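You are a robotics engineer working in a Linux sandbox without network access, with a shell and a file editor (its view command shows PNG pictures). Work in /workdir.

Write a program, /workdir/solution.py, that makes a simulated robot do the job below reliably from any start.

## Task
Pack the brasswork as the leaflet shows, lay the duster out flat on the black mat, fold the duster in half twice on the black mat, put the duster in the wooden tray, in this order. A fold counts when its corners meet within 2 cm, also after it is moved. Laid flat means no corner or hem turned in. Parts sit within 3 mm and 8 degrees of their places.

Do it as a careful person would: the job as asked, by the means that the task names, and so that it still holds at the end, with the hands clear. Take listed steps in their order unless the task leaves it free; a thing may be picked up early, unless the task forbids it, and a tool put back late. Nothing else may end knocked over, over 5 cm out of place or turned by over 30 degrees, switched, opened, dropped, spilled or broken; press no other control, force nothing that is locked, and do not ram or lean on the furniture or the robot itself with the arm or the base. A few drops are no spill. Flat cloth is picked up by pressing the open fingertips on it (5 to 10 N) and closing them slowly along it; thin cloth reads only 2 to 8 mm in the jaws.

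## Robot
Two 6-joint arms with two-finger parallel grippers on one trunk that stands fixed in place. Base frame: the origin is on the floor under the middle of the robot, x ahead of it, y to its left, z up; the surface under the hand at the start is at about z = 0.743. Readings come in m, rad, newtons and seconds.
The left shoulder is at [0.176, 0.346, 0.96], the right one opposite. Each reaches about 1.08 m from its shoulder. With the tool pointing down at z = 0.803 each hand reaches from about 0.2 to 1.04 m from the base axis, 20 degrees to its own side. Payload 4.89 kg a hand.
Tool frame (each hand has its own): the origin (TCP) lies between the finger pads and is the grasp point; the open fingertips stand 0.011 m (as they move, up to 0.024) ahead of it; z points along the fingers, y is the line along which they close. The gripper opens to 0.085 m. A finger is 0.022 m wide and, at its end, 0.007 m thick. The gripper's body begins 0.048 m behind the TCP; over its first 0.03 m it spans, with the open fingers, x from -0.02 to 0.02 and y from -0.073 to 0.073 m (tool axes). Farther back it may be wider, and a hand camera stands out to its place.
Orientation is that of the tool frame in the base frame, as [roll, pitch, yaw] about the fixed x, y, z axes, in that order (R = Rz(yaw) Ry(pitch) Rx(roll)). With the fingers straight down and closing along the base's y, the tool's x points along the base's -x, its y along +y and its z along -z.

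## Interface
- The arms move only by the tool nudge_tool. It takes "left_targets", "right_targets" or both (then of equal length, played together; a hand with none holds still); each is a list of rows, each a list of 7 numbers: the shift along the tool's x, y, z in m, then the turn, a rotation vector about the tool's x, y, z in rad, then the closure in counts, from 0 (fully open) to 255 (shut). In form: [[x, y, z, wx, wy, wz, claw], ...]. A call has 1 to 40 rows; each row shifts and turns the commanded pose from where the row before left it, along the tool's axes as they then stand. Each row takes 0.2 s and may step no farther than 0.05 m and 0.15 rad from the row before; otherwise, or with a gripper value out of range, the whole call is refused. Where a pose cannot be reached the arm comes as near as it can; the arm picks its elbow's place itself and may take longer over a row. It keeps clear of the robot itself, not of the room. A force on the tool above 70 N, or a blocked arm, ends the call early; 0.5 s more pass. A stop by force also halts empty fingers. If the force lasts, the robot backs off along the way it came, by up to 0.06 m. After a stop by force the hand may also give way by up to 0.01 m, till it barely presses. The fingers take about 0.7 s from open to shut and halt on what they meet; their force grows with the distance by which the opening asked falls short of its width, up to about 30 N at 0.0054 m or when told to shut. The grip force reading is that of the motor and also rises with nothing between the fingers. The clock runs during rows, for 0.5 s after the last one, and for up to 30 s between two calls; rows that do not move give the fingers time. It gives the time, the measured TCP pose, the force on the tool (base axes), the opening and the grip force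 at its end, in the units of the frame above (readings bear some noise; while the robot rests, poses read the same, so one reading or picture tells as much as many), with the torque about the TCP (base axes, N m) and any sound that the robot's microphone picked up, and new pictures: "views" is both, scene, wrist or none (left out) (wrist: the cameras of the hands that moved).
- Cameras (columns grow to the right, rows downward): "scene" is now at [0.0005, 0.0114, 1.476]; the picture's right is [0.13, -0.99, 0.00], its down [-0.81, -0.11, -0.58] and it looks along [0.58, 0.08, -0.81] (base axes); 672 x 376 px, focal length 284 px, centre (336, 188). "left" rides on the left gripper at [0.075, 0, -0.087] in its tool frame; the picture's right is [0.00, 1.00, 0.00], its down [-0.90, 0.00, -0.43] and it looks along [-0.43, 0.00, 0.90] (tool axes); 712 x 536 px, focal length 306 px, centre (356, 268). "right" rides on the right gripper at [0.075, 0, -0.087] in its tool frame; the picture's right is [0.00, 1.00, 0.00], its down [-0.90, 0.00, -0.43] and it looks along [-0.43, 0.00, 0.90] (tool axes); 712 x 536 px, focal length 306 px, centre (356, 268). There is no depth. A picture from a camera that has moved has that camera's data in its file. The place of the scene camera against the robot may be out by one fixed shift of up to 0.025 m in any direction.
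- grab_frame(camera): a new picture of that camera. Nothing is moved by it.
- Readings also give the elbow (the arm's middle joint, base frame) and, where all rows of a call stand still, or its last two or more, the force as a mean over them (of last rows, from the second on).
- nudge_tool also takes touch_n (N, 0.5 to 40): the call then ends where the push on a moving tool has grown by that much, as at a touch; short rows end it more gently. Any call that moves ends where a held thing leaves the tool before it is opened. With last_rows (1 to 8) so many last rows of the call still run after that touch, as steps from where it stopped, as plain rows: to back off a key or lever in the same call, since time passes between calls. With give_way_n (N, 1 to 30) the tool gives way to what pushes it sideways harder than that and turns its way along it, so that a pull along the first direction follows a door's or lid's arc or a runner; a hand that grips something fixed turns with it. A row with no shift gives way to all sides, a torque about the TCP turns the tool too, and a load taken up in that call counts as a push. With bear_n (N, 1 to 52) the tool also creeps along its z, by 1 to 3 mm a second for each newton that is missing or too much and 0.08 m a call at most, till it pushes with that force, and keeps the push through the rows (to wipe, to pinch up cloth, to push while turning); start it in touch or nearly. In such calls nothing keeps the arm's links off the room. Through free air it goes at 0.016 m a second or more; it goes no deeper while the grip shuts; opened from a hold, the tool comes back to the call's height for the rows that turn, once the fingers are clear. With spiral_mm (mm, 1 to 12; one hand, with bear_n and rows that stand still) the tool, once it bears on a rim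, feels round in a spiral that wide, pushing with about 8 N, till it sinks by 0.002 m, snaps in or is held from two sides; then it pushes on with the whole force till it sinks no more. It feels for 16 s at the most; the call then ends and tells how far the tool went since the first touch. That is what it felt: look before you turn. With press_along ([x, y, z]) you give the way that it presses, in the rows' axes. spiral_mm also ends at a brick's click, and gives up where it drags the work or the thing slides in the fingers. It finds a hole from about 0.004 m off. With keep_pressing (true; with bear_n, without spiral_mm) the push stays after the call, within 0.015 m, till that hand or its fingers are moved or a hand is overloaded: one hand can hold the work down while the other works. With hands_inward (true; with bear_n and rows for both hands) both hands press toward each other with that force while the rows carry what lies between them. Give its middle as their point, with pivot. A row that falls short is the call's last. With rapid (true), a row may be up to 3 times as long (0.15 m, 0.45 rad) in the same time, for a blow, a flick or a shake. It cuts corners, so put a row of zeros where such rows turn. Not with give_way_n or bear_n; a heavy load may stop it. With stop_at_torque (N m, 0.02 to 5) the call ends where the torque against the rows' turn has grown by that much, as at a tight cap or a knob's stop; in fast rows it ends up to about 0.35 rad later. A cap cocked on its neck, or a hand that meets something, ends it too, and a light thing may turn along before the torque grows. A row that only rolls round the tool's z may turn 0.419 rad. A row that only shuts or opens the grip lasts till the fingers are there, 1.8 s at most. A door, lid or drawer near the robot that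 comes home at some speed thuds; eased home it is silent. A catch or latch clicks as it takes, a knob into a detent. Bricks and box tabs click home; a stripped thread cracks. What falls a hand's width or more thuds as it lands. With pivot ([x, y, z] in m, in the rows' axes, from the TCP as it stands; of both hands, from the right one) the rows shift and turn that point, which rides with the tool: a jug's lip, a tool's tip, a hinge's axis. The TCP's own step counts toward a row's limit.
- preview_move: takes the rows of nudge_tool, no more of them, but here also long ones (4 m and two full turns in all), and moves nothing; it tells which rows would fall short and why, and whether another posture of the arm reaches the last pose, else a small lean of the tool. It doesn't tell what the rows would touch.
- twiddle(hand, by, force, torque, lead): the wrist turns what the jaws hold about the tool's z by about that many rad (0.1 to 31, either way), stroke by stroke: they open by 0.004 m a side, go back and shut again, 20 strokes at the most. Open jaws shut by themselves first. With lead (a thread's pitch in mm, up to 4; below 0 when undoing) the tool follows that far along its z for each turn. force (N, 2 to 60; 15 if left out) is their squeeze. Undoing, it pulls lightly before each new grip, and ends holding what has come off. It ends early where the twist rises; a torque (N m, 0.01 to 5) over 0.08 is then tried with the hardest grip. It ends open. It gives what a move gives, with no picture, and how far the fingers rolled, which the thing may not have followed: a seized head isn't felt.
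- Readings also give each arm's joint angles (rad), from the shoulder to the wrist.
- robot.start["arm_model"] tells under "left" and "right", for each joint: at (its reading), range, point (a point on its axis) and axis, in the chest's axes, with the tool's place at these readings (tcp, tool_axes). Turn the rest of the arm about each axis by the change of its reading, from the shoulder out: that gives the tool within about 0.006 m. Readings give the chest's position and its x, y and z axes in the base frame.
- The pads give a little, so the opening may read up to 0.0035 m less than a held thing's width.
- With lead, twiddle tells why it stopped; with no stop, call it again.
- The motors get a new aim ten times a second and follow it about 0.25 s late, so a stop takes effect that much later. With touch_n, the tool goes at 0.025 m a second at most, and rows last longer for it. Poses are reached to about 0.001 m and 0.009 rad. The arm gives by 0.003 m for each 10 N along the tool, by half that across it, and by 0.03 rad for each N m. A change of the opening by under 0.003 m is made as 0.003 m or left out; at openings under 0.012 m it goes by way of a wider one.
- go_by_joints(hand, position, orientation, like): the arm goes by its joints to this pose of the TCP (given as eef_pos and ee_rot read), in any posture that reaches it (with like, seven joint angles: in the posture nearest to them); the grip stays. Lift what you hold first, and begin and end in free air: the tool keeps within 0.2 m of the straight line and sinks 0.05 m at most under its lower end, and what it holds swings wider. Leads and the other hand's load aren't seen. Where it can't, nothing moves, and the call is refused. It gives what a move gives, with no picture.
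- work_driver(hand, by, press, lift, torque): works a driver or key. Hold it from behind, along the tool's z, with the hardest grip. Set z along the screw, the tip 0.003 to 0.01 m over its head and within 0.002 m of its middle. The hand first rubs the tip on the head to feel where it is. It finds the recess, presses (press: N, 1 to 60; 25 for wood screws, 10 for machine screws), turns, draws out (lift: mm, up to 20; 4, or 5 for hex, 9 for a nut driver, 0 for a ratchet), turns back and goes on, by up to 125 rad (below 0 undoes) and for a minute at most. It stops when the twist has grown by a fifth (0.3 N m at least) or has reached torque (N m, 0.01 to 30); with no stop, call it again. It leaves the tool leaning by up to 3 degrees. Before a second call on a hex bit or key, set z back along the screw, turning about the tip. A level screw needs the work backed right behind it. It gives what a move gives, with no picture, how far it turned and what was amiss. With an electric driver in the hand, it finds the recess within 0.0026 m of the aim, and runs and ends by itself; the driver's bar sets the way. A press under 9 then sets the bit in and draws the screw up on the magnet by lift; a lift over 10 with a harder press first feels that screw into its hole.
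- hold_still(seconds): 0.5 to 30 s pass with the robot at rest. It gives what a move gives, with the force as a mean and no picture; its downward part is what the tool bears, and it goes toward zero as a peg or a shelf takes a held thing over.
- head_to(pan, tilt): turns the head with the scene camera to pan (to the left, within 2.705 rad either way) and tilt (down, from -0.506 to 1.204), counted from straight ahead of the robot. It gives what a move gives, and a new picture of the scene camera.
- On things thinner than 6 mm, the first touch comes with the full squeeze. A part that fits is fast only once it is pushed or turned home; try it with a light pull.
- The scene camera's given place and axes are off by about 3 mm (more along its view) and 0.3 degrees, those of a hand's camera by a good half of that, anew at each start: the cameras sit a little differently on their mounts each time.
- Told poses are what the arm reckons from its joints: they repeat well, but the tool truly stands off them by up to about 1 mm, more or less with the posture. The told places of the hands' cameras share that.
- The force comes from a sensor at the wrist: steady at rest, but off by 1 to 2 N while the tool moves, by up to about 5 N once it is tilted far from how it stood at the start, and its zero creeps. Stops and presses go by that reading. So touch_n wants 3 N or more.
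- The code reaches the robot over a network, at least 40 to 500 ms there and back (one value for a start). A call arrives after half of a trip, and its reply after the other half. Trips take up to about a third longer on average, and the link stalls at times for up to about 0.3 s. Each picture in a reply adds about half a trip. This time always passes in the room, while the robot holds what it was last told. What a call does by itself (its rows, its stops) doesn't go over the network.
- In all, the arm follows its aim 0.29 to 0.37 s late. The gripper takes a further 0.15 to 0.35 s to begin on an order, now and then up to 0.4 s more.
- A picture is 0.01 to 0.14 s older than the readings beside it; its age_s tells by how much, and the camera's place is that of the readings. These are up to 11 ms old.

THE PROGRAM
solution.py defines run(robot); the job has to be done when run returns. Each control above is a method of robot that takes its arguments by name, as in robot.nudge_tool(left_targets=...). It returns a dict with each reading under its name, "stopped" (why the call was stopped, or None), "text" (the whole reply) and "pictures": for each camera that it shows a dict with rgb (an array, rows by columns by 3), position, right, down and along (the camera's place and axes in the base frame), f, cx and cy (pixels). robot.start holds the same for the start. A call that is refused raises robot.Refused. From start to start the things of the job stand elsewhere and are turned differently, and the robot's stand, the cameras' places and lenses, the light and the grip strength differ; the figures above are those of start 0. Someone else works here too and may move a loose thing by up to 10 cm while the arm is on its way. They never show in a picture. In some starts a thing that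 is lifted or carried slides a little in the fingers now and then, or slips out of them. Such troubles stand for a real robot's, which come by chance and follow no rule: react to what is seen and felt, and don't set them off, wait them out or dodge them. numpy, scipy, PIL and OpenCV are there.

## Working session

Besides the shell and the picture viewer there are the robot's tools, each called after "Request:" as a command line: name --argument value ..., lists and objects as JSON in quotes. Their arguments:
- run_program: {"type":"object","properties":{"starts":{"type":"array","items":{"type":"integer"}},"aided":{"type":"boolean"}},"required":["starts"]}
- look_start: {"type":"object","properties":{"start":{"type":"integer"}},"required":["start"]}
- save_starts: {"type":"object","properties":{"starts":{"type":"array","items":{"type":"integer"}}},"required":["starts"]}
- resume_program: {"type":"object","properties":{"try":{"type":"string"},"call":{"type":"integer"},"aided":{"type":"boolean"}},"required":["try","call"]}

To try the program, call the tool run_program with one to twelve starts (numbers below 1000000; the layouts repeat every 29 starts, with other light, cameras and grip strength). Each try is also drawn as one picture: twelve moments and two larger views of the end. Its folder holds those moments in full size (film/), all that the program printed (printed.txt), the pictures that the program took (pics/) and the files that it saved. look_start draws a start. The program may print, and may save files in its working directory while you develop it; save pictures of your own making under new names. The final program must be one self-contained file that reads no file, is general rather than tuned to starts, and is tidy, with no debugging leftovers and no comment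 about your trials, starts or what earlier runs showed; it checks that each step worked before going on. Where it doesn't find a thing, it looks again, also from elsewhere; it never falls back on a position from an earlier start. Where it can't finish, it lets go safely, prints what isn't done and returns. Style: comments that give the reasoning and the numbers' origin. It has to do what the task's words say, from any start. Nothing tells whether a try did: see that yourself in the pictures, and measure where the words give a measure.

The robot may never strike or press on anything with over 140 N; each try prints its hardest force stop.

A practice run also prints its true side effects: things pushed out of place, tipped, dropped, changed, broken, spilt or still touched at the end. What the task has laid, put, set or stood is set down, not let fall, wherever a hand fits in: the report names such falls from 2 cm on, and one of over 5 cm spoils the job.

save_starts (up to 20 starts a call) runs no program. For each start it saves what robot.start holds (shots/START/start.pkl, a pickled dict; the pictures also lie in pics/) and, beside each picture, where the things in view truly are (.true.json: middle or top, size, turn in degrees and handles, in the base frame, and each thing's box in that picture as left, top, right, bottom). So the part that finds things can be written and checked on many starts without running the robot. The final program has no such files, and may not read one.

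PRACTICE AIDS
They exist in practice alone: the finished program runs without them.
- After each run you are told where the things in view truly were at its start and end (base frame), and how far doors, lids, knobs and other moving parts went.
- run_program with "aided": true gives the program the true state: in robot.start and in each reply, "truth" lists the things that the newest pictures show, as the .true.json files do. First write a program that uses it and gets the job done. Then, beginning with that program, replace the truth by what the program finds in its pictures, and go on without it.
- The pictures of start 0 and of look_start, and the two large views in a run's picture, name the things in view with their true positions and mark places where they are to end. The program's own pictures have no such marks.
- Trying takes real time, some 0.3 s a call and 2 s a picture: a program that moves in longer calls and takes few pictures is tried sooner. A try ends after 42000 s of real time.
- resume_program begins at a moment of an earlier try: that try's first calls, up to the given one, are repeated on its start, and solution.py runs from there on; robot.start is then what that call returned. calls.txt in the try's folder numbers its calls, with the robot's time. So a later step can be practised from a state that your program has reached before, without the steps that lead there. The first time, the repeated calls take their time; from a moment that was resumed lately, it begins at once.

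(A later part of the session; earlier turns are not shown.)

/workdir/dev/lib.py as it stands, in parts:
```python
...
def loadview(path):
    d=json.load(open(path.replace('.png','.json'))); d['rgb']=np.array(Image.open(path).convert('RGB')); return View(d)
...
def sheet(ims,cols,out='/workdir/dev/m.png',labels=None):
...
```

```bash
cd /workdir; cat src/b_see.py src/c_shapes.py src/e_outline.py
```

```text
# --------------------------------------------------------------------------------- the pictures

FINGER_ROW = 312  # below this row of a wrist picture the open fingers hide much


class Chart:
    """A level square grid about a point; rows run along x and columns along y."""

    def __init__(self, centre, half, cell):
        self.cell = cell
        self.size = 2 * int(half / cell) + 1
        self.origin = np.asarray(centre, float)[:2] - self.size // 2 * cell

    def place(self, row_column):
        return self.origin + np.asarray(row_column) * self.cell

    def index(self, xy):
        return (np.asarray(xy)[..., :2] - self.origin) / self.cell

    def points(self, z):
        xy = self.place(np.moveaxis(np.indices((self.size, self.size)), 0, -1))
        return np.dstack([xy, np.full(xy.shape[:2], z)])


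class View:
    """A picture with its camera, and its colours as logarithms, which shade changes little."""

    BENCH_TINT = (-0.30, -0.20)  # log(R/G) and log(B/G) of the green bench under white light

    def __init__(self, picture, correction=0.0):
        self.rgb = picture["rgb"]
        self.eye = np.array(picture["position"]) + correction
        self.axes = np.array([picture["right"], picture["down"], picture["along"]], float)
        self.focal = picture["f"]
        self.centre = np.array([picture["cx"], picture["cy"]], float)
        red, green, blue = np.moveaxis(np.log(self.rgb.astype(np.float32) + 8), -1, 0)
        self.red, self.blue, self.light = red - green, blue - green, green - np.log(140, dtype=np.float32)
        # The bench serves as the grey card against the camera's colour cast and exposure.
        bench = (self.red < -0.2) & (self.blue < -0.03) & (self.blue > -0.5) & (self.rgb[..., 1] > 50)
        if bench.sum() > 2000:
            self.red += self.BENCH_TINT[0] - np.median(self.red[bench])
            self.blue += self.BENCH_TINT[1] - np.median(self.blue[bench])
            self.light -= np.median(self.light[bench])
        self.warm = self.red - self.blue  # bench -0.1, grey 0, wood 0.3, copper 0.65, brass 0.5 to 1.5
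        self.green = ramp(-self.red, 0.12, 0.22) * ramp(-self.blue, -0.05, 0.08) * (1 - ramp(self.warm, 0.1, 0.3))
        self.yellow = ramp(-self.blue, 0.3, 0.5) * ramp(self.red, -0.15, -0.05)

    def project(self, points):
        """Pixel coordinates (column, row), with the first pixel's middle at 0.5."""
        local = (np.asarray(points) - self.eye) @ self.axes.T
        return self.centre + self.focal * local[..., :2] / np.maximum(local[..., 2:], 1e-3)

    def point(self, pixels, z):
        """Where the rays through these pixels meet the height z."""
        flat = (np.asarray(pixels, float) - self.centre) / self.focal
        rays = np.concatenate([flat, np.ones_like(flat[..., :1])], -1) @ self.axes
        return self.eye + rays * ((z - self.eye[2]) / np.minimum(rays[..., 2:], -1e-3))

    def shows(self, points):
        """Whether all these points are in the picture and clear of the wide open fingers."""
        column, row = self.project(points).T
        aside = np.abs(column - self.centre[0])
        return bool(np.all((row > 2) & (aside < self.centre[0] - 3) & (row < np.where(aside < 98, 460, FINGER_ROW))))

    def sample(self, image, points, outside=0.0):
        """The image's values at a two-dimensional array of points."""
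        pixels = (self.project(points) - 0.5).astype(np.float32)
        return cv2.remap(image.astype(np.float32), pixels[..., 0], pixels[..., 1], cv2.INTER_LINEAR,
                         borderMode=cv2.BORDER_CONSTANT, borderValue=outside)


def search(cost, start, steps, rounds=2):
    """Nelder-Mead from start, begun anew with smaller steps so that it doesn't stall on pixel edges."""
    best, steps = np.zeros(len(start)), np.asarray(steps, float)
    for size in 0.3 ** np.arange(rounds):
        simplex = best + size * np.vstack([np.zeros(len(start)), np.eye(len(start))])
        best = minimize(lambda v: cost(start + v * steps), best, method="Nelder-Mead",
                        options={"initial_simplex": simplex, "xatol": 0.15 * size, "fatol": np.inf}).x
    return start + best * steps


# --------------------------------------------------------------- finding the brasswork by its shape
# A thing is a list of convex pieces, each of one stuff. It is found by painting it into the
# picture and moving it till the painted stuffs agree best with the colours there.

ANY, BRASS, COPPER, GREY, WOOD, HOLE, BENCH, DARK, BROWN = range(9)
RING = toward(np.linspace(0, 2 * np.pi, 24, endpoint=False)).T
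SQUARE = np.array([[1, 1], [-1, 1], [-1, -1], [1, -1]])


def piece(stuff, section, *levels):
    """A cross-section scaled through (height, size) levels, in millimetres; it rests on its first level."""
    points = np.vstack([np.c_[section * size, np.full(len(section), height)] for height, size in levels])
    return stuff, points / 1000, UP, levels[0][0] / 1000


def lens(stuff, radius, back, front):
    """A disc on the lamp's +x face, 32 mm up."""
    points = np.vstack([np.c_[np.full(len(RING), x), RING * radius + [0, 32]] for x in (back, front)])
    return stuff, points / 1000, np.array([1.0, 0.0, 0.0]), back / 1000


@dataclass(eq=False)
class Kind:
    name: str
    pieces: list
    height: float
    radius: float  # of the circle round its widest place
    width: float   # where the jaws take it
    tips: float    # the fingertips' height over its foot, so that they stay over the block's top


# Profiles measured in close-ups from the wrist camera; the origin is the middle of the foot.
# They begin 1 or 2 mm up, because the lowest rim mirrors the bench and doesn't show as metal.
LAMP = Kind("engine lamp", [
    piece(BRASS, SQUARE, (2, 15.8), (44, 15.8)), lens(BRASS, 11.5, 16, 19), lens(GREY, 7.5, 19, 19),
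    piece(BRASS, RING, (44, 10), (57, 9)), piece(COPPER, RING, (57, 12.2), (59, 12), (63, 8.5), (66, 2))],
    height=0.066, radius=0.023, width=0.032, tips=0.025)
VALVE = Kind("safety valve", [
    piece(COPPER, RING, (1, 18.6), (7.5, 18.6)), piece(COPPER, RING, (7.5, 10), (39, 9.3)),
    piece(BRASS, RING, (39, 9.3), (56, 15.5), (58, 15.5)), piece(GREY, RING, (58, 11.2))],
    height=0.058, radius=0.019, width=0.031, tips=0.036)
CUP = Kind("grease cup", [
    piece(BRASS, RING, (2, 13), (28, 13)), piece(COPPER, RING, (28, 14.3), (34.5, 14.3))],
    height=0.036, radius=0.015, width=0.029, tips=0.021)
WHISTLE = Kind("whistle", [
    piece(BRASS, RING, (2, 10), (17, 10), (21, 9)), piece(BRASS, RING, (21, 5), (30, 5)),
    piece(BRASS, RING, (30, 9), (66.5, 9)), piece(BRASS, RING, (66.5, 3), (73.5, 3), (75, 1.5))],
    height=0.075, radius=0.010, width=0.018, tips=0.040)

# The leaflet's steps in their order: the kind, the socket's place in the block and its half width
# (mm; x runs from the row of small round sockets to the lamps' row). The lenses face the round row.
PACKING = [(LAMP, (28, 60), 17), (LAMP, (28, -60), 17), (VALVE, (28, 0), 20),
           (CUP, (-30, 60), 14), (CUP, (-30, -60), 14), (WHISTLE, (-30, 0), 11)]
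BLOCK_HALF = np.array([0.060, 0.095])
BLOCK_TOP = 0.764
SOCKET_DEPTH = 0.016
BLOCK = Kind("carrying block", [
    piece(ANY, SQUARE * BLOCK_HALF, (0, 1000), (24, 1000)), piece(WOOD, SQUARE * BLOCK_HALF, (24, 995))]
    + [piece(HOLE, (SQUARE if kind is LAMP else RING) * half + place, (24, 1)) for kind, place, half in PACKING],
    height=0.024, radius=0.113, width=0.12, tips=0.0)
MAT_HALF = np.array([0.210, 0.280])
MAT = Kind("black mat", [piece(DARK, SQUARE * MAT_HALF, (3, 1000))], height=0.003, radius=0.35, width=0.42, tips=0.0)
TRAY_HALF = np.array([0.125, 0.125])
TRAY = Kind("wooden tray", [piece(BROWN, SQUARE * TRAY_HALF, (0, 1000), (28, 1000))],
            height=0.028, radius=0.177, width=0.25, tips=0.0)


@dataclass(eq=False)
class Thing:
    kind: Kind
    foot: np.ndarray
    rotation: Rotation
    match: float = 0.0  # how well the picture agreed with it, from -1 to 1

    @property
    def yaw(self):
        return bearing(self.rotation.apply([1, 0, 0]))

    @property
    def middle(self):
        return self.foot + self.rotation.apply(UP * self.kind.height / 2)

    def moved(self, shift, turn=(0, 0, 0)):
        """Shifted, and turned about its foot."""
        return Thing(self.kind, self.foot + shift, Rotation.from_rotvec(turn) * self.rotation)

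    def outlines(self, view):
        """(stuff, pixels) of its pieces, the hidden ones first."""
        matrix = self.rotation.as_matrix()
        eye = (view.eye - self.foot) @ matrix
        order = []
        for stuff, points, normal, level in self.kind.pieces:
            order.insert(len(order) if eye @ normal > level else 0,
                         (stuff, view.project(points @ matrix.T + self.foot)))
        return order


def paint(view, things, image, corner=0.0, zoom=1, only=None):
    """Paints the things' stuffs (or only this one value) into a window of the picture."""
    for thing in things:
        for stuff, pixels in thing.outlines(view):
            sixteenths = np.round(np.clip((pixels - corner) * zoom - 0.5, -5000, 5000) * 16).astype(np.int32)
            cv2.fillConvexPoly(image, cv2.convexHull(sixteenths), stuff if only is None else only, cv2.LINE_8, 4)
    return image


def silhouette(view, things, grow=0):
    mask = paint(view, things, np.zeros(view.light.shape, np.uint8), only=1)
    return cv2.dilate(mask, np.ones((2 * grow + 1,) * 2, np.uint8)) > 0


def evidence(view, block=None):
    """For each stuff, how well each pixel agrees with it, from -1 to 1."""
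    glare = ramp(view.light, 0.25, 0.45)
    metal = np.maximum(ramp(view.warm, 0.1, 0.5), glare * ramp(view.warm, 0.0, 0.2))
    coppery = ramp(view.red / np.maximum(view.warm, 0.1), 0.24, 0.40)  # brass to 0.27, copper from 0.37
    # A top that mirrors the light burns out and loses its hue; unlike the floor, it is a small island.
    burnt = ramp(view.rgb[..., 0], 205, 230) * ramp(view.rgb[..., 1], 180, 205) * (1 - ramp(view.warm, 0.45, 0.7))
    _, islands, stats, _ = cv2.connectedComponentsWithStats(((view.light > 0.2) & (view.green < 0.5)).astype(np.uint8))
    burnt *= (stats[:, cv2.CC_STAT_AREA] < (0.05 * view.focal / (view.eye[2] - BLOCK_TOP)) ** 2)[islands]
    metal = np.maximum(metal, burnt)
    brass, copper = np.maximum(1 - 0.6 * coppery, 0.9 * burnt), np.maximum(0.4 + 0.6 * coppery, 0.9 * burnt)
    if block is not None:  # in front of the brown block a thing has to be yellow or bright to count
        plain = np.maximum(ramp(-view.blue, 0.35, 0.55) * (1 - coppery), ramp(view.warm, 0.4, 0.6) * ramp(view.light, -0.3, 0))
        metal = np.where(silhouette(view, [block], 1), plain, metal)
    grey = 1 - ramp(np.hypot(view.red, view.blue), 0.1, 0.3)
    hole = ramp(-(view.light + view.red), 0.4, 0.8) * (1 - view.green)  # little red: blue felt or dark wall
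    wood = np.maximum(ramp(view.warm, 0.02, 0.15), glare) * (1 - hole) * (1 - view.green)
    dark, brown = grey * (1 - ramp(view.light, 0.05, 0.3)), ramp(view.red, 0.0, 0.1) * (1 - glare)
    shares = [np.full_like(metal, 0.5), metal * brass, metal * copper, grey, wood, hole]
    # The duster may lie over the bench, the mat and the tray: where it does, nothing is known of them.
    shares += [share + view.yellow * (0.5 - share) for share in (view.green, dark, brown)]
    return 2 * np.array(shares, np.float32) - 1


class Matcher:
    """Scores things against one window of a picture, enlarged for sub-pixel edges."""

    def __init__(self, view, layers, thing, margin, zoom):
        pixels = np.vstack([pixels for _, pixels in thing.outlines(view)])
        margin = margin * view.focal / np.linalg.norm(thing.middle - view.eye)
        size = np.array(layers.shape[:0:-1])
        self.corner = np.clip(pixels.min(0) - margin, 0, size - 2).astype(int)
        end = np.clip(pixels.max(0) + margin, self.corner + 2, size).astype(int)
        window = layers[:, self.corner[1]:end[1], self.corner[0]:end[0]]
        self.layers = np.array([cv2.resize(layer, None, fx=zoom, fy=zoom) for layer in window])
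        self.view, self.zoom = view, zoom

    def score(self, *things):
        """The summed agreement, and the area that it was summed over, in pixels."""
        stuffs = paint(self.view, things, np.zeros(self.layers.shape[1:], np.uint8), self.corner, self.zoom).ravel()
        painted = np.flatnonzero(stuffs)
        total = self.layers.reshape(len(self.layers), -1)[stuffs[painted], painted].sum()
        return total / self.zoom ** 2, len(painted) / self.zoom ** 2

    def fit(self, thing, shifts, turns=(), rounds=2, carried=lambda thing: []):
        """Moves the thing along these steps and about these turns to its best place: (score, thing)."""
        ways = np.array([[*shift, 0, 0, 0] for shift in shifts] + [[0, 0, 0, *turn] for turn in turns])

        def placed(amounts):
            return thing.moved(*np.split(amounts @ ways, 2))

        def cost(amounts):
            other = placed(amounts)
            return -self.score(other, *carried(other))[0]
        best = placed(search(cost, np.zeros(len(ways)), np.ones(len(ways)), rounds))
        total, area = self.score(best, *carried(best))
        best.match = total / max(area, 1)
        return total, best


LEVEL = np.eye(3)[:2]


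def seat(block, index):
    """The part of this step of the leaflet, as it sits in the block."""
    kind, place, _ = PACKING[index]
    foot = block.foot + block.rotation.apply(at(np.array(place) / 1000, BLOCK.height - SOCKET_DEPTH))
    return Thing(kind, foot, block.rotation * spin(np.pi))


def find_flat(view, kind, yaws):
    """The block, the mat or the tray anywhere in the picture, by its top in a border of bench; or None."""
    layers = evidence(view)
    layers[DARK, FINGER_ROW:] = 0  # the fingers are as dark as the mat
    chart = Chart(view.point([view.centre[0], FINGER_ROW / 2], BENCH_Z), 0.7, 0.003 + kind.radius / 100)
    pattern = Chart((0, 0), kind.radius + 0.03, chart.cell)
    points = chart.points(BENCH_Z + kind.height)
    plans = {stuff: view.sample(layers[stuff], points) for stuff in {BENCH, *(p[0] for p in kind.pieces)} - {ANY}}
    best = (-np.inf, None)
    for yaw in yaws:
        stuffs = np.zeros((pattern.size,) * 2, np.uint8)
        for stuff, corners, _, _ in kind.pieces:
            cells = np.round(pattern.index(spin(yaw).apply(corners))[:, ::-1]).astype(np.int32)
            cv2.fillConvexPoly(stuffs, cv2.convexHull(cells), stuff)
        away = cv2.distanceTransform((stuffs == 0).astype(np.uint8), cv2.DIST_L2, 3) * chart.cell
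        stuffs[(away > 0.005) & (away < 0.022)] = BENCH
        score = sum(cv2.matchTemplate(plan, (stuffs == stuff).astype(np.float32), cv2.TM_CCORR) for stuff, plan in plans.items())
        peak = np.unravel_index(score.argmax(), score.shape)
        if score[peak] > best[0]:
            best = (score[peak], Thing(kind, at(chart.place(np.array(peak) + pattern.size // 2), BENCH_Z), spin(yaw)))
    matcher = Matcher(view, layers, best[1], 0.02, 1)
    turns = (0, np.pi) if kind is BLOCK else (0,)
    _, thing = max((matcher.fit(best[1].moved(0, UP * turn), 0.004 * LEVEL, [0.04 * UP]) for turn in turns),
                   key=lambda fit: fit[0])
    return thing if thing.match > 0.45 else None


def find_block(view):
    return find_flat(view, BLOCK, np.radians(np.arange(-180, 180, 10)))


def fit_part(view, layers, guess, step, zoom, any_yaw=False):
    """The standing part near the guess: (score, part). A lamp's lens is tried on all four faces."""
    matcher = Matcher(view, layers, guess, 0.006 + 3 * step, zoom)
    if guess.kind is not LAMP:
        return matcher.fit(guess, step * LEVEL)
    turns = np.radians([0, 30, 60]) if any_yaw else [0]
    _, box = max((matcher.fit(guess.moved(0, UP * turn), step * LEVEL, [0.15 * UP], rounds=1) for turn in turns),
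                 key=lambda fit: fit[0])
    return max((matcher.fit(box.moved(0, UP * quarter * np.pi / 2), 0.001 * LEVEL, [0.04 * UP]) for quarter in range(4)),
               key=lambda fit: fit[0])


def find_parts(view, block, packed):
    """The loose parts in the picture: each patch of metal on the bench is explained by the best shape."""
    layers = evidence(view, block)
    known = silhouette(view, packed, 2)
    layers[:, known] = np.minimum(layers[:, known], 0)
    # A seed is metal with bench round it: that leaves out the leaflet's drawings, the tray and the duster.
    size = view.focal * 0.012 / (view.eye[2] - BENCH_Z)
    benchy = cv2.blur(view.green, (int(7 * size),) * 2) > 0.2
    seeds = (np.maximum(layers[BRASS], layers[COPPER]) > 0.3) & benchy
    seeds[FINGER_ROW:] = False
    parts = []
    for _ in range(14):
        density = cv2.GaussianBlur(seeds.astype(np.float32), (0, 0), size / 2)
        row, column = np.unravel_index(density.argmax(), density.shape)
        if density[row, column] < 0.45:
            break
        fits = [fit_part(view, layers, Thing(kind, at(view.point([column, row], BENCH_Z + share * kind.height), BENCH_Z),
                                             spin(0)), 0.004, 2, any_yaw=True)
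                for kind in (LAMP, VALVE, CUP, WHISTLE) for share in (0.25, 0.8)]
        _, part = max(fits, key=lambda fit: fit[0])
        seeds = cv2.circle(seeds.astype(np.uint8), (int(column), int(row)), int(size), 0, -1) > 0
        border = silhouette(view, [part], 6) & ~silhouette(view, [part], 2)
        whole = not (border[[0, -1]].any() or border[:, [0, -1]].any())
        if part.match > 0.5 and whole and view.green[border].mean() > 0.3:
            parts.append(part)
            known = silhouette(view, [part], 1)
            layers[:, known] = np.minimum(layers[:, known], 0)
            seeds &= ~silhouette(view, [part], 3)
    return parts



# ------------------------------------------------------------------------- seeing the duster

SIDE = 0.38          # of the open duster
CLOTH_Z = MAT_Z + 0.002
NEAR_LEFT, NEAR_RIGHT, FAR_RIGHT, FAR_LEFT = range(4)
DIAGONALS = np.array([[-1, 1], [-1, -1], [1, -1], [1, 1]])


def turned(xy, angle):
    return np.asarray(xy) @ spin(angle).as_matrix()[:2, :2].T


def beyond(thing, half, xy):
    """How far points lie outside a rectangular thing, seen from above; negative inside it."""
    return (np.abs(turned(xy - thing.foot[:2], -thing.yaw)) - half).max(-1)


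class Outline:
    """The largest patch of yellow in a picture, as it lies on the bench."""

    def __init__(self, view):
        self.view = view
        self.chart = Chart(view.point([view.centre[0], FINGER_ROW / 2], CLOTH_Z), 0.6, 0.0015)
        red, green, blue = np.moveaxis(view.rgb.astype(np.float32), -1, 0)
        yellow = (np.minimum(red, green) - blue) * (cv2.dilate(view.yellow, np.ones((3, 3))) > 0.5)
        plan = view.sample(cv2.GaussianBlur(yellow, (0, 0), 0.7), self.chart.points(CLOTH_Z))
        # A blurred edge lies where the colour is half as strong as within.
        level = 0.5 * np.median(plan[plan > 40]) if (plan > 40).any() else np.inf
        mask = cv2.morphologyEx((plan > level).astype(np.uint8), cv2.MORPH_OPEN, np.ones((3, 3)))
        contours, _ = cv2.findContours(mask, cv2.RETR_EXTERNAL, cv2.CHAIN_APPROX_NONE)
        contour = max(contours, key=cv2.contourArea, default=np.zeros((1, 1, 2), np.int32))
        self.mask = cv2.drawContours(np.zeros_like(mask), [contour], -1, 1, -1)
        self.area = self.mask.sum() * self.chart.cell ** 2
        self.points = self.chart.place(contour[:, 0, ::-1])
        self.whole = view.shows(np.c_[self.points, np.full(len(self.points), CLOTH_Z)])
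        rough = wrap(np.radians(cv2.minAreaRect(self.points.astype(np.float32))[2]), np.pi / 2)
        self.corners = np.array([self.corner(unit(way)) for way in turned(DIAGONALS, rough)])
        self.centre = self.corners.mean(0)
        near_left, near_right, far_right, far_left = self.corners
        across = near_left + far_left - near_right - far_right
        self.yaw = bearing(far_left + far_right - near_left - near_right + [across[1], -across[0]])

    def corner(self, way):
        """The outline's tip in this direction; blur has rounded about 2 mm off it."""
        reach = self.points @ way
        tip = self.points[reach > reach.max() - 0.002].mean(0)
        return tip + way * (reach.max() + 0.002 - tip @ way)

    def edge(self, through, way):
        """Where the line through this point, going this way, last leaves the duster."""
        offset = self.points - through
        aside = np.abs(offset @ [-way[1], way[0]])
        return through + way * (offset @ way)[aside <= max(aside.min(), 0.004)].max()

    def depth(self, points):
        """How far inside the outline these points lie."""
        contour = self.points.astype(np.float32)
        return np.array([cv2.pointPolygonTest(contour, (float(x), float(y)), True) for x, y in points])
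```

```bash
cd /workdir; for d in runs/010_* runs/011_* runs/012_*; do echo $d $(grep -c "^PICK" $d/log.txt) $(grep -c "left the tool" $d/log.txt) $(grep -c "spiral_mm" $d/log.txt) $(tail -1 $d/log.txt | cut -c1-80); done; cat dev/e2.py; grep -B12 -A12 -m1 "left the tool" runs/011_start31/log.txt | cut -c1-260; cat dev/mock.py; ls runs/011_start31 runs/011_start31/pics | head -60 | tr '\n' ' '
```

```text
runs/010_start30 0 0 0 path left [0.5283 0.4009 0.8847] F [2.1, 0.6, 0.5] gap 0.0852 0.0 None t 37.3
runs/010_start31 0 0 0 path left [0.5095 0.4592 0.886 ] F [0.2, 2.9, 1.0] gap 0.0853 0.1 None t 36.3
runs/010_start32 0 0 0 path left [0.6272 0.5216 0.8836] F [-0.2, 0.9, 1.0] gap 0.0853 0.1 None t 49.1
runs/010_start33 0 0 0 path left [0.3495 0.6624 0.8849] F [-0.1, 0.9, -2.1] gap 0.0853 0.1 None t 35.3
runs/010_start34 0 0 0 path left [0.5208 0.5625 0.8848] F [-0.1, -1.0, 0.9] gap 0.0852 0.1 None t 42.5
runs/010_start35 0 0 0 path left [0.5924 0.6599 0.8849] F [1.6, 1.3, -3.1] gap 0.0853 0.1 None t 40.4
runs/010_start36 0 0 0 path left [0.455 0.6169 0.8853] F [-1.0, -1.2, -0.5] gap 0.0852 0.1 None t 53.8
runs/010_start37 0 0 0 path left [0.5081 0.5186 0.8843] F [-1.6, 0.1, 1.7] gap 0.0852 0.1 None t 42.3
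runs/010_start38 0 0 0 path left [0.3814 0.5984 0.8844] F [-0.1, 0.6, -0.4] gap 0.0853 0.0 None t 39.0
runs/010_start39 0 0 0 path left [0.6 0.5331 0.8841] F [0.8, -3.9, 2.6] gap 0.0852 0.1 None t 43.0
runs/010_start40 0 0 0 path left [0.515 0.3584 0.8853] F [-0.1, 1.4, 0.5] gap 0.0853 0.2 None t 45.0
runs/010_start41 0 0 0 path left [0.5034 0.5911 0.8849] F [-0.3, -1.2, 0.9] gap 0.0851 0.1 None t 45.6
runs/011_start30 6 1 0 <run_path>.Trouble: no loose engine lamp is to be seen
runs/011_start31 23 1 0 <run_path>.Trouble: the parts would not all go into the block
runs/011_start38 24 0 2 <run_path>.Trouble: the parts would not all go into the block
runs/012_start31 0 0 0 #8 grab_frame {'camera': 'right'}
runs/012_start38 0 0 0 #8 grab_frame {'camera': 'right'}
runs/012_start40 0 0 0 #8 grab_frame {'camera': 'right'}
runs/012_start52 0 0 0 #8 grab_frame {'camera': 'right'}
@logged
def run(robot):
    Packer(Arms(robot)).pack()
    print('DONE')
  #10 grab_frame {'camera': 'left'}
REFIT_BLOCK carrying block [0.6196 0.3952 0.74  ] yaw -0.002 m 0.90 (err mm [-0.4  0.2  0. ] tilt 0 yaw -90.0) 
FIND_PARTS [engine lamp [0.4624 0.3744 0.74  ] yaw -1.442 m 0.84 (err mm [-0.4 -0.1  0. ] tilt 0 yaw 7.0); engine lamp [0.4331 0.4404 0.74  ] yaw -0.887 m 0.79 (err mm [-1.   0.2  0. ] tilt 0 yaw 40.0); grease cup [0.395  0.3669 0.74  ] yaw 0.000 m 0.88 (err m
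  #11 nudge_tool  L[21] [0.4334 0.44   0.8499] F[1.0, 0.0, 0.9] gap 0.0464 t=24.1
  #12 grab_frame {'camera': 'left'}
CLOSE_LOOK engine lamp [0.4335 0.4412 0.74  ] yaw -0.879 m 0.79 (err mm [-0.5  1.1  0. ] tilt 0 yaw 40.0) 
  #13 nudge_tool  L[1] [0.4335 0.4416 0.838 ] F[0.5, 0.1, 0.4] gap 0.0464 t=25.3
  #14 nudge_tool {'touch_n': 8} L[6] [0.4331 0.4408 0.7889] F[-0.4, 0.0, 0.7] gap 0.0464 t=28.1
  #15 nudge_tool  L[3] [0.4332 0.4408 0.789 ] F[0.7, 0.5, 1.4] gap 0.0320 t=30.4
  #16 nudge_tool  L[1] [0.4332 0.4408 0.789 ] F[0.5, 1.0, 1.1] gap 0.0320 t=31.8
PICK engine lamp [-0.0003 -0.0001  0.049 ] yaw -0.000 m 0.00 
CARRY_HEIGHT 0.8230 
  #17 nudge_tool  L[4] [0.4331 0.4409 0.8719] F[0.0, 0.6, -0.3] gap 0.0212 t=33.3 STOP: stopped in row 4 (left hand): the held thing left the tool; the commanded pose is now the measured one
  #18 nudge_tool  L[21] [0.6478 0.455  0.834 ] F[0.6, 0.5, 0.8] gap 0.0000 t=38.1
  #19 grab_frame {'camera': 'left'}
HELD_LOOK engine lamp [ 6.3853  0.3874 -5.7141] yaw 0.008 m -0.20 up [ 0.9374  0.0044 -0.3483] 
REFIT_BLOCK carrying block [0.6199 0.3955 0.74  ] yaw 0.002 m 0.93 (err mm [-0.1  0.5  0. ] tilt 0 yaw -90.0) 
  #20 nudge_tool  L[4] [0.6477 0.4554 0.8161] F[0.0, 0.3, 1.0] gap 0.0000 t=40.1
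  #21 nudge_tool  L[2] [0.6477 0.4554 0.8162] F[0.1, 0.2, 1.2] gap 0.0000 t=41.1
  #22 nudge_tool  L[2] [0.6476 0.4542 0.8163] F[0.4, 0.2, 1.1] gap 0.0000 t=42.2
  #23 nudge_tool  L[2] [0.6474 0.4553 0.8162] F[-0.2, 0.1, 0.8] gap 0.0000 t=43.2
  #24 nudge_tool {'touch_n': 5} L[7] [0.6473 0.4554 0.7905] F[0.3, 0.1, 0.9] gap 0.0000 t=45.3
  #25 nudge_tool  L[2] [0.6473 0.4554 0.7904] F[0.3, -0.8, 0.6] gap 0.0421 t=47.0
  #26 nudge_tool  L[3] [0.6472 0.4555 0.8651] F[0.0, 0.0, 0.2] gap 0.0421 t=48.2
INSERT np.True_ [([0.463, 0.373, 0.773], 7.0, 0), ([0.485, 0.47, 0.756], -164.0, 90)]
"""Kinematic stand-in with flat-shaded pictures: catches plain errors before a real try."""
import sys,os,pickle,json,glob,numpy as np,cv2
sys.path.insert(0,'/workdir'); os.makedirs('/tmp/mock',exist_ok=True); os.chdir('/tmp/mock')
import solution as S
from scipy.spatial.transform import Rotation as R
n=int(sys.argv[1]); st=pickle.load(open(f'/workdir/shots/{n}/start.pkl','rb')); T={}
for f in sorted(glob.glob(f'/workdir/shots/{n}/pics/*.true.json')):
    d=json.load(open(f)); d=d if isinstance(d,list) else d.get('things',d)
    for t in d: T[t['name']]=t
m=np.array(T['black mat']['top']); tr=np.array((T.get('wooden tray') or {'centre':T['brass tray']['top']})['centre'])
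class Robot:
    class Refused(Exception): pass
    def __init__(s):
        s.start=dict(st,truth=list(T.values())); s.s={k:v for k,v in s.start.items() if k!='pictures'}; s.cloth=np.array(T['duster']['own_corners'])[:,:2]; s.stage=0; s.s['text']=''
    def nudge_tool(s,**k):
        for h in('left','right'):
            rows=k.get(h+'_targets')
            if rows is None: continue
            assert 1<=len(rows)<=40
            p=np.array(s.s[h+'_eef_pos']); r=R.from_euler('xyz',s.s[h+'_ee_rot'])
            for w in rows:
                assert np.linalg.norm(w[:3])<=0.05 and np.linalg.norm(w[3:6])<=0.15 and 0<=w[6]<=255,w
                p=p+r.apply(w[:3]); r=r*R.from_rotvec(w[3:6])
                if S.spare_reach(h,p,r)<0: print('REACH',h,p)
            s.s.update({h+'_eef_pos':p.tolist(),h+'_ee_rot':r.as_euler('xyz').tolist(),h+'_finger_gap':max(0.085*(1-w[6]/255),0.003),h+'_mean force':[0,0,0]})
        s.s['time']+=0.2*len(rows or k.get('left_targets'))+0.8; s.s['stopped']=None
        return dict(s.s,pictures={})
    def preview_move(s,**k): return dict(text='ok')
    def head_to(s,**k): return {}
    def grab_frame(s,camera):
        p=np.array(s.s[camera+'_eef_pos']); r=R.from_euler('xyz',s.s[camera+'_ee_rot'])
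        pic=dict(position=p+r.apply([.075,0,-.087]),right=r.apply([0,1,0]),down=r.apply([-.903,0,-.43]),along=r.apply([-.43,0,.903]),f=306.,cx=356,cy=268,rgb=np.full((536,712,3),(82,115,92),np.uint8))
        v=S.View(pic); im=pic['rgb']
        def poly(xy,z,c): cv2.fillConvexPoly(im,np.round(v.project(np.c_[xy,np.full(len(xy),z)])*16-8).astype(np.int32),c,cv2.LINE_AA,4)
        poly(m[:2]+S.SQUARE*S.MAT_HALF,.743,(88,88,92)); poly(tr[:2]+S.SQUARE*.125,.755,(120,85,75))
        b=S.Thing(S.BLOCK,np.r_[m[:2]+[.035,.395],.74],S.spin(0)); l=S.paint(v,[b],np.zeros((536,712),np.uint8)); im[l==S.WOOD]=(130,95,85); im[l==S.HOLE]=(20,30,70)
        poly(s.cloth,.745,(230,190,40)); return dict(pictures={camera:pic},truth=list(dict(T,duster=dict(T['duster'],own_corners=np.c_[s.cloth,np.full(4,.744)].tolist())).values()))
rb=Robot(); c=m[:2]+[0,-.045]
def after(name,f):
    g=getattr(S.Duster,name)
    def w(*a,**k): r=g(*a,**k); f(); return r
    setattr(S.Duster,name,w)
def setc(x): rb.cloth=x
def tow(self,o,*g,_t=S.Duster.tow):
    r=_t(self,o,*g); setc(r+S.DIAGONALS*.19); return r
S.Duster.tow=tow
def fo(): rb.stage+=1; setc(c+[-.095,0]+S.DIAGONALS*[.09,.19] if rb.stage==1 else c+[-.095,.095]+S.DIAGONALS*.09)
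_lb=S.Duster.left_behind; S.Duster.left_behind=lambda *a: _lb(*a) and False
after('fold',fo); after('stow',lambda:setc(tr[:2]+S.DIAGONALS*.09))
S.run(rb); os.system("grep -E 'REACH|Error|Trouble|line|DONE' log.txt | tail -8 | cut -c1-200; grep -o 't=[0-9.]*' log.txt | tail -1")
runs/011_start31: calls.txt film film.png log.txt pics printed.txt solution.py  runs/011_start31/pics: 000_left.json 000_left.png 000_right.json 000_right.png 000_scene.json 000_scene.png 002_left.json 002_left.png 005_left.json 005_left.png 007_left.json 007_left.png 010_left.json 010_left.png 012_left.json 012_left.png 015_left.json 015_left.png 024_left.json 024_left.png 035_left.json 035_left.png 044_left.json 044_left.png 055_left.json 055_left.png 063_left.json 063_left.png 071_left.json 071_left.png 080_left.json 080_left.png 087_left.json 087_left.png 095_left.json 095_left.png 103_left.json 103_left.png 111_left.json 111_left.png 118_left.json 118_left.png 120_left.json 120_left.png 122_left.json 122_left.png 125_left.json 125_left.png 127_left.json 127_left.png 
```

```bash
cd /workdir; grep -n "INSPECT" -B8 runs/011_start38/log.txt | cut -c1-170 | head -24; ls runs/011_start38/pics/*.png | sed 's/.*\///' | tr '\n' ' '; cat dev/lib.py; cat runs/011_start38/pics/007_left.json | head -c 600; ls runs/011_start38/pics | grep -c true
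```

```text
000_left.png 000_right.png 000_scene.png 002_left.png 005_left.png 007_left.png 010_left.png 012_left.png 015_left.png 024_left.png 037_left.png 046_left.png 059_left.png 067_left.png 078_left.png 086_left.png 088_left.png 095_left.png 098_left.png 106_left.png 116_left.png 119_left.png 125_left.png 128_left.png 134_left.png 137_left.png 139_left.png 146_left.png 148_left.png 155_left.png 157_left.png 159_left.png 166_left.png 168_left.png 175_left.png 177_left.png 179_left.png 186_left.png 188_left.png 195_left.png 197_left.png 199_left.png 206_left.png 208_left.png 215_left.png 217_left.png 219_left.png 226_left.png 228_left.png 234_left.png 237_left.png 239_left.png 245_left.png 247_left.png 254_left.png 256_left.png 258_left.png 265_left.png 267_left.png 273_left.png 276_left.png 278_left.png 284_left.png 286_left.png import sys,pickle,glob,json,time,os
for _f in sorted(glob.glob('/workdir/src/[a-y]_*.py')): exec(compile(open(_f).read(),_f,'exec'))
from PIL import Image, ImageDraw
np.set_printoptions(suppress=True,precision=3,linewidth=200)
def loadview(path):
    d=json.load(open(path.replace('.png','.json'))); d['rgb']=np.array(Image.open(path).convert('RGB')); return View(d)
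def overlay(view,things,zoom=1):
    im=paint(view,things,np.zeros((view.light.shape[0]*zoom,view.light.shape[1]*zoom),np.uint8),0,zoom)
    o=cv2.resize(view.rgb,None,fx=zoom,fy=zoom); o[cv2.Laplacian(im,cv2.CV_8U)>0]=(255,0,255); return o[::-1,::-1]
def sheet(ims,cols,out='/workdir/dev/m.png',labels=None):
    h=max(i.shape[0] for i in ims); w=max(i.shape[1] for i in ims)
    M=Image.new('RGB',(w*cols,h*((len(ims)+cols-1)//cols)))
    for k,i in enumerate(ims):
        i=Image.fromarray(np.ascontiguousarray(i))
        if labels: ImageDraw.Draw(i).text((3,3),str(labels[k]),fill=(255,0,255))
        M.paste(i,(w*(k%cols),h*(k//cols)))
    M.save(out)
{"position": [0.489, 0.4943, 0.9618], "right": [-0.0044, 1.0, -0.0019], "down": [0.9038, 0.0048, 0.4281], "along": [0.4281, 0.0002, -0.9037], "f": 306.2, "cx": 356.0, "cy": 268.0, "age_s": 0.035}0
```

```bash
cd /workdir; grep -n "^PICK\|^INSERT\|^CLOSE\|Trouble" runs/011_start38/log.txt | cut -c1-150 | head -24; python - <<'E'
exec(open('dev/lib.py').read())
fs=['runs/011_start38/pics/%s_left.png'%n for n in ('067','116','134','137')]+['runs/011_start31/pics/%s_left.png'%n for n in ('120','122')]+['runs/023_start79/pics/'+f for f in sorted(os.listdir('runs/023_start79/pics')) if f.endswith('left.png')][2:5]
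sheet([cv2.resize(loadview(f).rgb[::-1,::-1],None,fx=0.7,fy=0.7) for f in fs],3,'/tmp/a.png',[f[5:] for f in fs])
E
```

```text
20:CLOSE_LOOK engine lamp [0.4183 0.6595 0.74  ] yaw 0.118 m 0.79 (err mm [-1.2 -0.4  0. ] tilt 0 yaw 98.0) 
25:PICK engine lamp [ 0.0001 -0.0001  0.0483] yaw 0.000 m 0.00 
40:INSERT np.True_ [([0.546, 0.554, 0.781], -90.0, 0), ([0.418, 0.438, 0.773], 93.0, 0)]
43:CLOSE_LOOK engine lamp [0.4162 0.4378 0.74  ] yaw 0.050 m 0.81 (err mm [-0.3 -0.1  0. ] tilt 0 yaw 93.0) 
48:PICK engine lamp [-0.0003 -0.0001  0.0486] yaw -0.000 m 0.00 
63:INSERT np.True_ [([0.546, 0.554, 0.781], -90.0, 0), ([0.545, 0.434, 0.781], -90.0, 0)]
66:CLOSE_LOOK safety valve [0.3925 0.5672 0.74  ] yaw 0.000 m 0.71 (err mm [ 0.5 -0.8  0. ] tilt 0 yaw 82.0) 
71:PICK safety valve [-0.0006 -0.0001  0.0607] yaw -0.000 m 0.00 
85:INSERT np.True_ [([0.547, 0.495, 0.777], 81.0, 0)]
88:CLOSE_LOOK grease cup [0.3181 0.4774 0.74  ] yaw 0.000 m 0.67 (err mm [ 0.1 -0.6  0. ] tilt 0 yaw -70.0) 
93:PICK None 
100:CLOSE_LOOK grease cup [0.3184 0.4774 0.74  ] yaw 0.000 m 0.61 (err mm [ 0.4 -0.6  0. ] tilt 0 yaw -70.0) 
105:PICK None 
112:CLOSE_LOOK grease cup [0.427  0.4954 0.74  ] yaw 0.000 m 0.89 (err mm [ 1.  -0.6  0. ] tilt 0 yaw 85.0) 
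117:PICK grease cup [ 0.0004 -0.0001  0.0446] yaw 0.000 m 0.00 
131:INSERT np.True_ [([0.489, 0.554, 0.766], 84.0, 0), ([0.318, 0.478, 0.758], -70.0, 0)]
138:CLOSE_LOOK grease cup [0.3184 0.4775 0.74  ] yaw 0.000 m 0.63 (err mm [ 0.4 -0.5  0. ] tilt 0 yaw -70.0) 
143:PICK None 
150:CLOSE_LOOK grease cup [0.3185 0.4771 0.74  ] yaw 0.000 m 0.85 (err mm [ 0.5 -0.9  0. ] tilt 0 yaw -70.0) 
155:PICK None 
166:CLOSE_LOOK grease cup [0.3183 0.4774 0.74  ] yaw 0.000 m 0.71 (err mm [ 0.3 -0.6  0. ] tilt 0 yaw -70.0) 
171:PICK None 
178:CLOSE_LOOK grease cup [0.3184 0.4774 0.74  ] yaw 0.000 m 0.61 (err mm [ 0.4 -0.6  0. ] tilt 0 yaw -70.0) 
183:PICK None 
```

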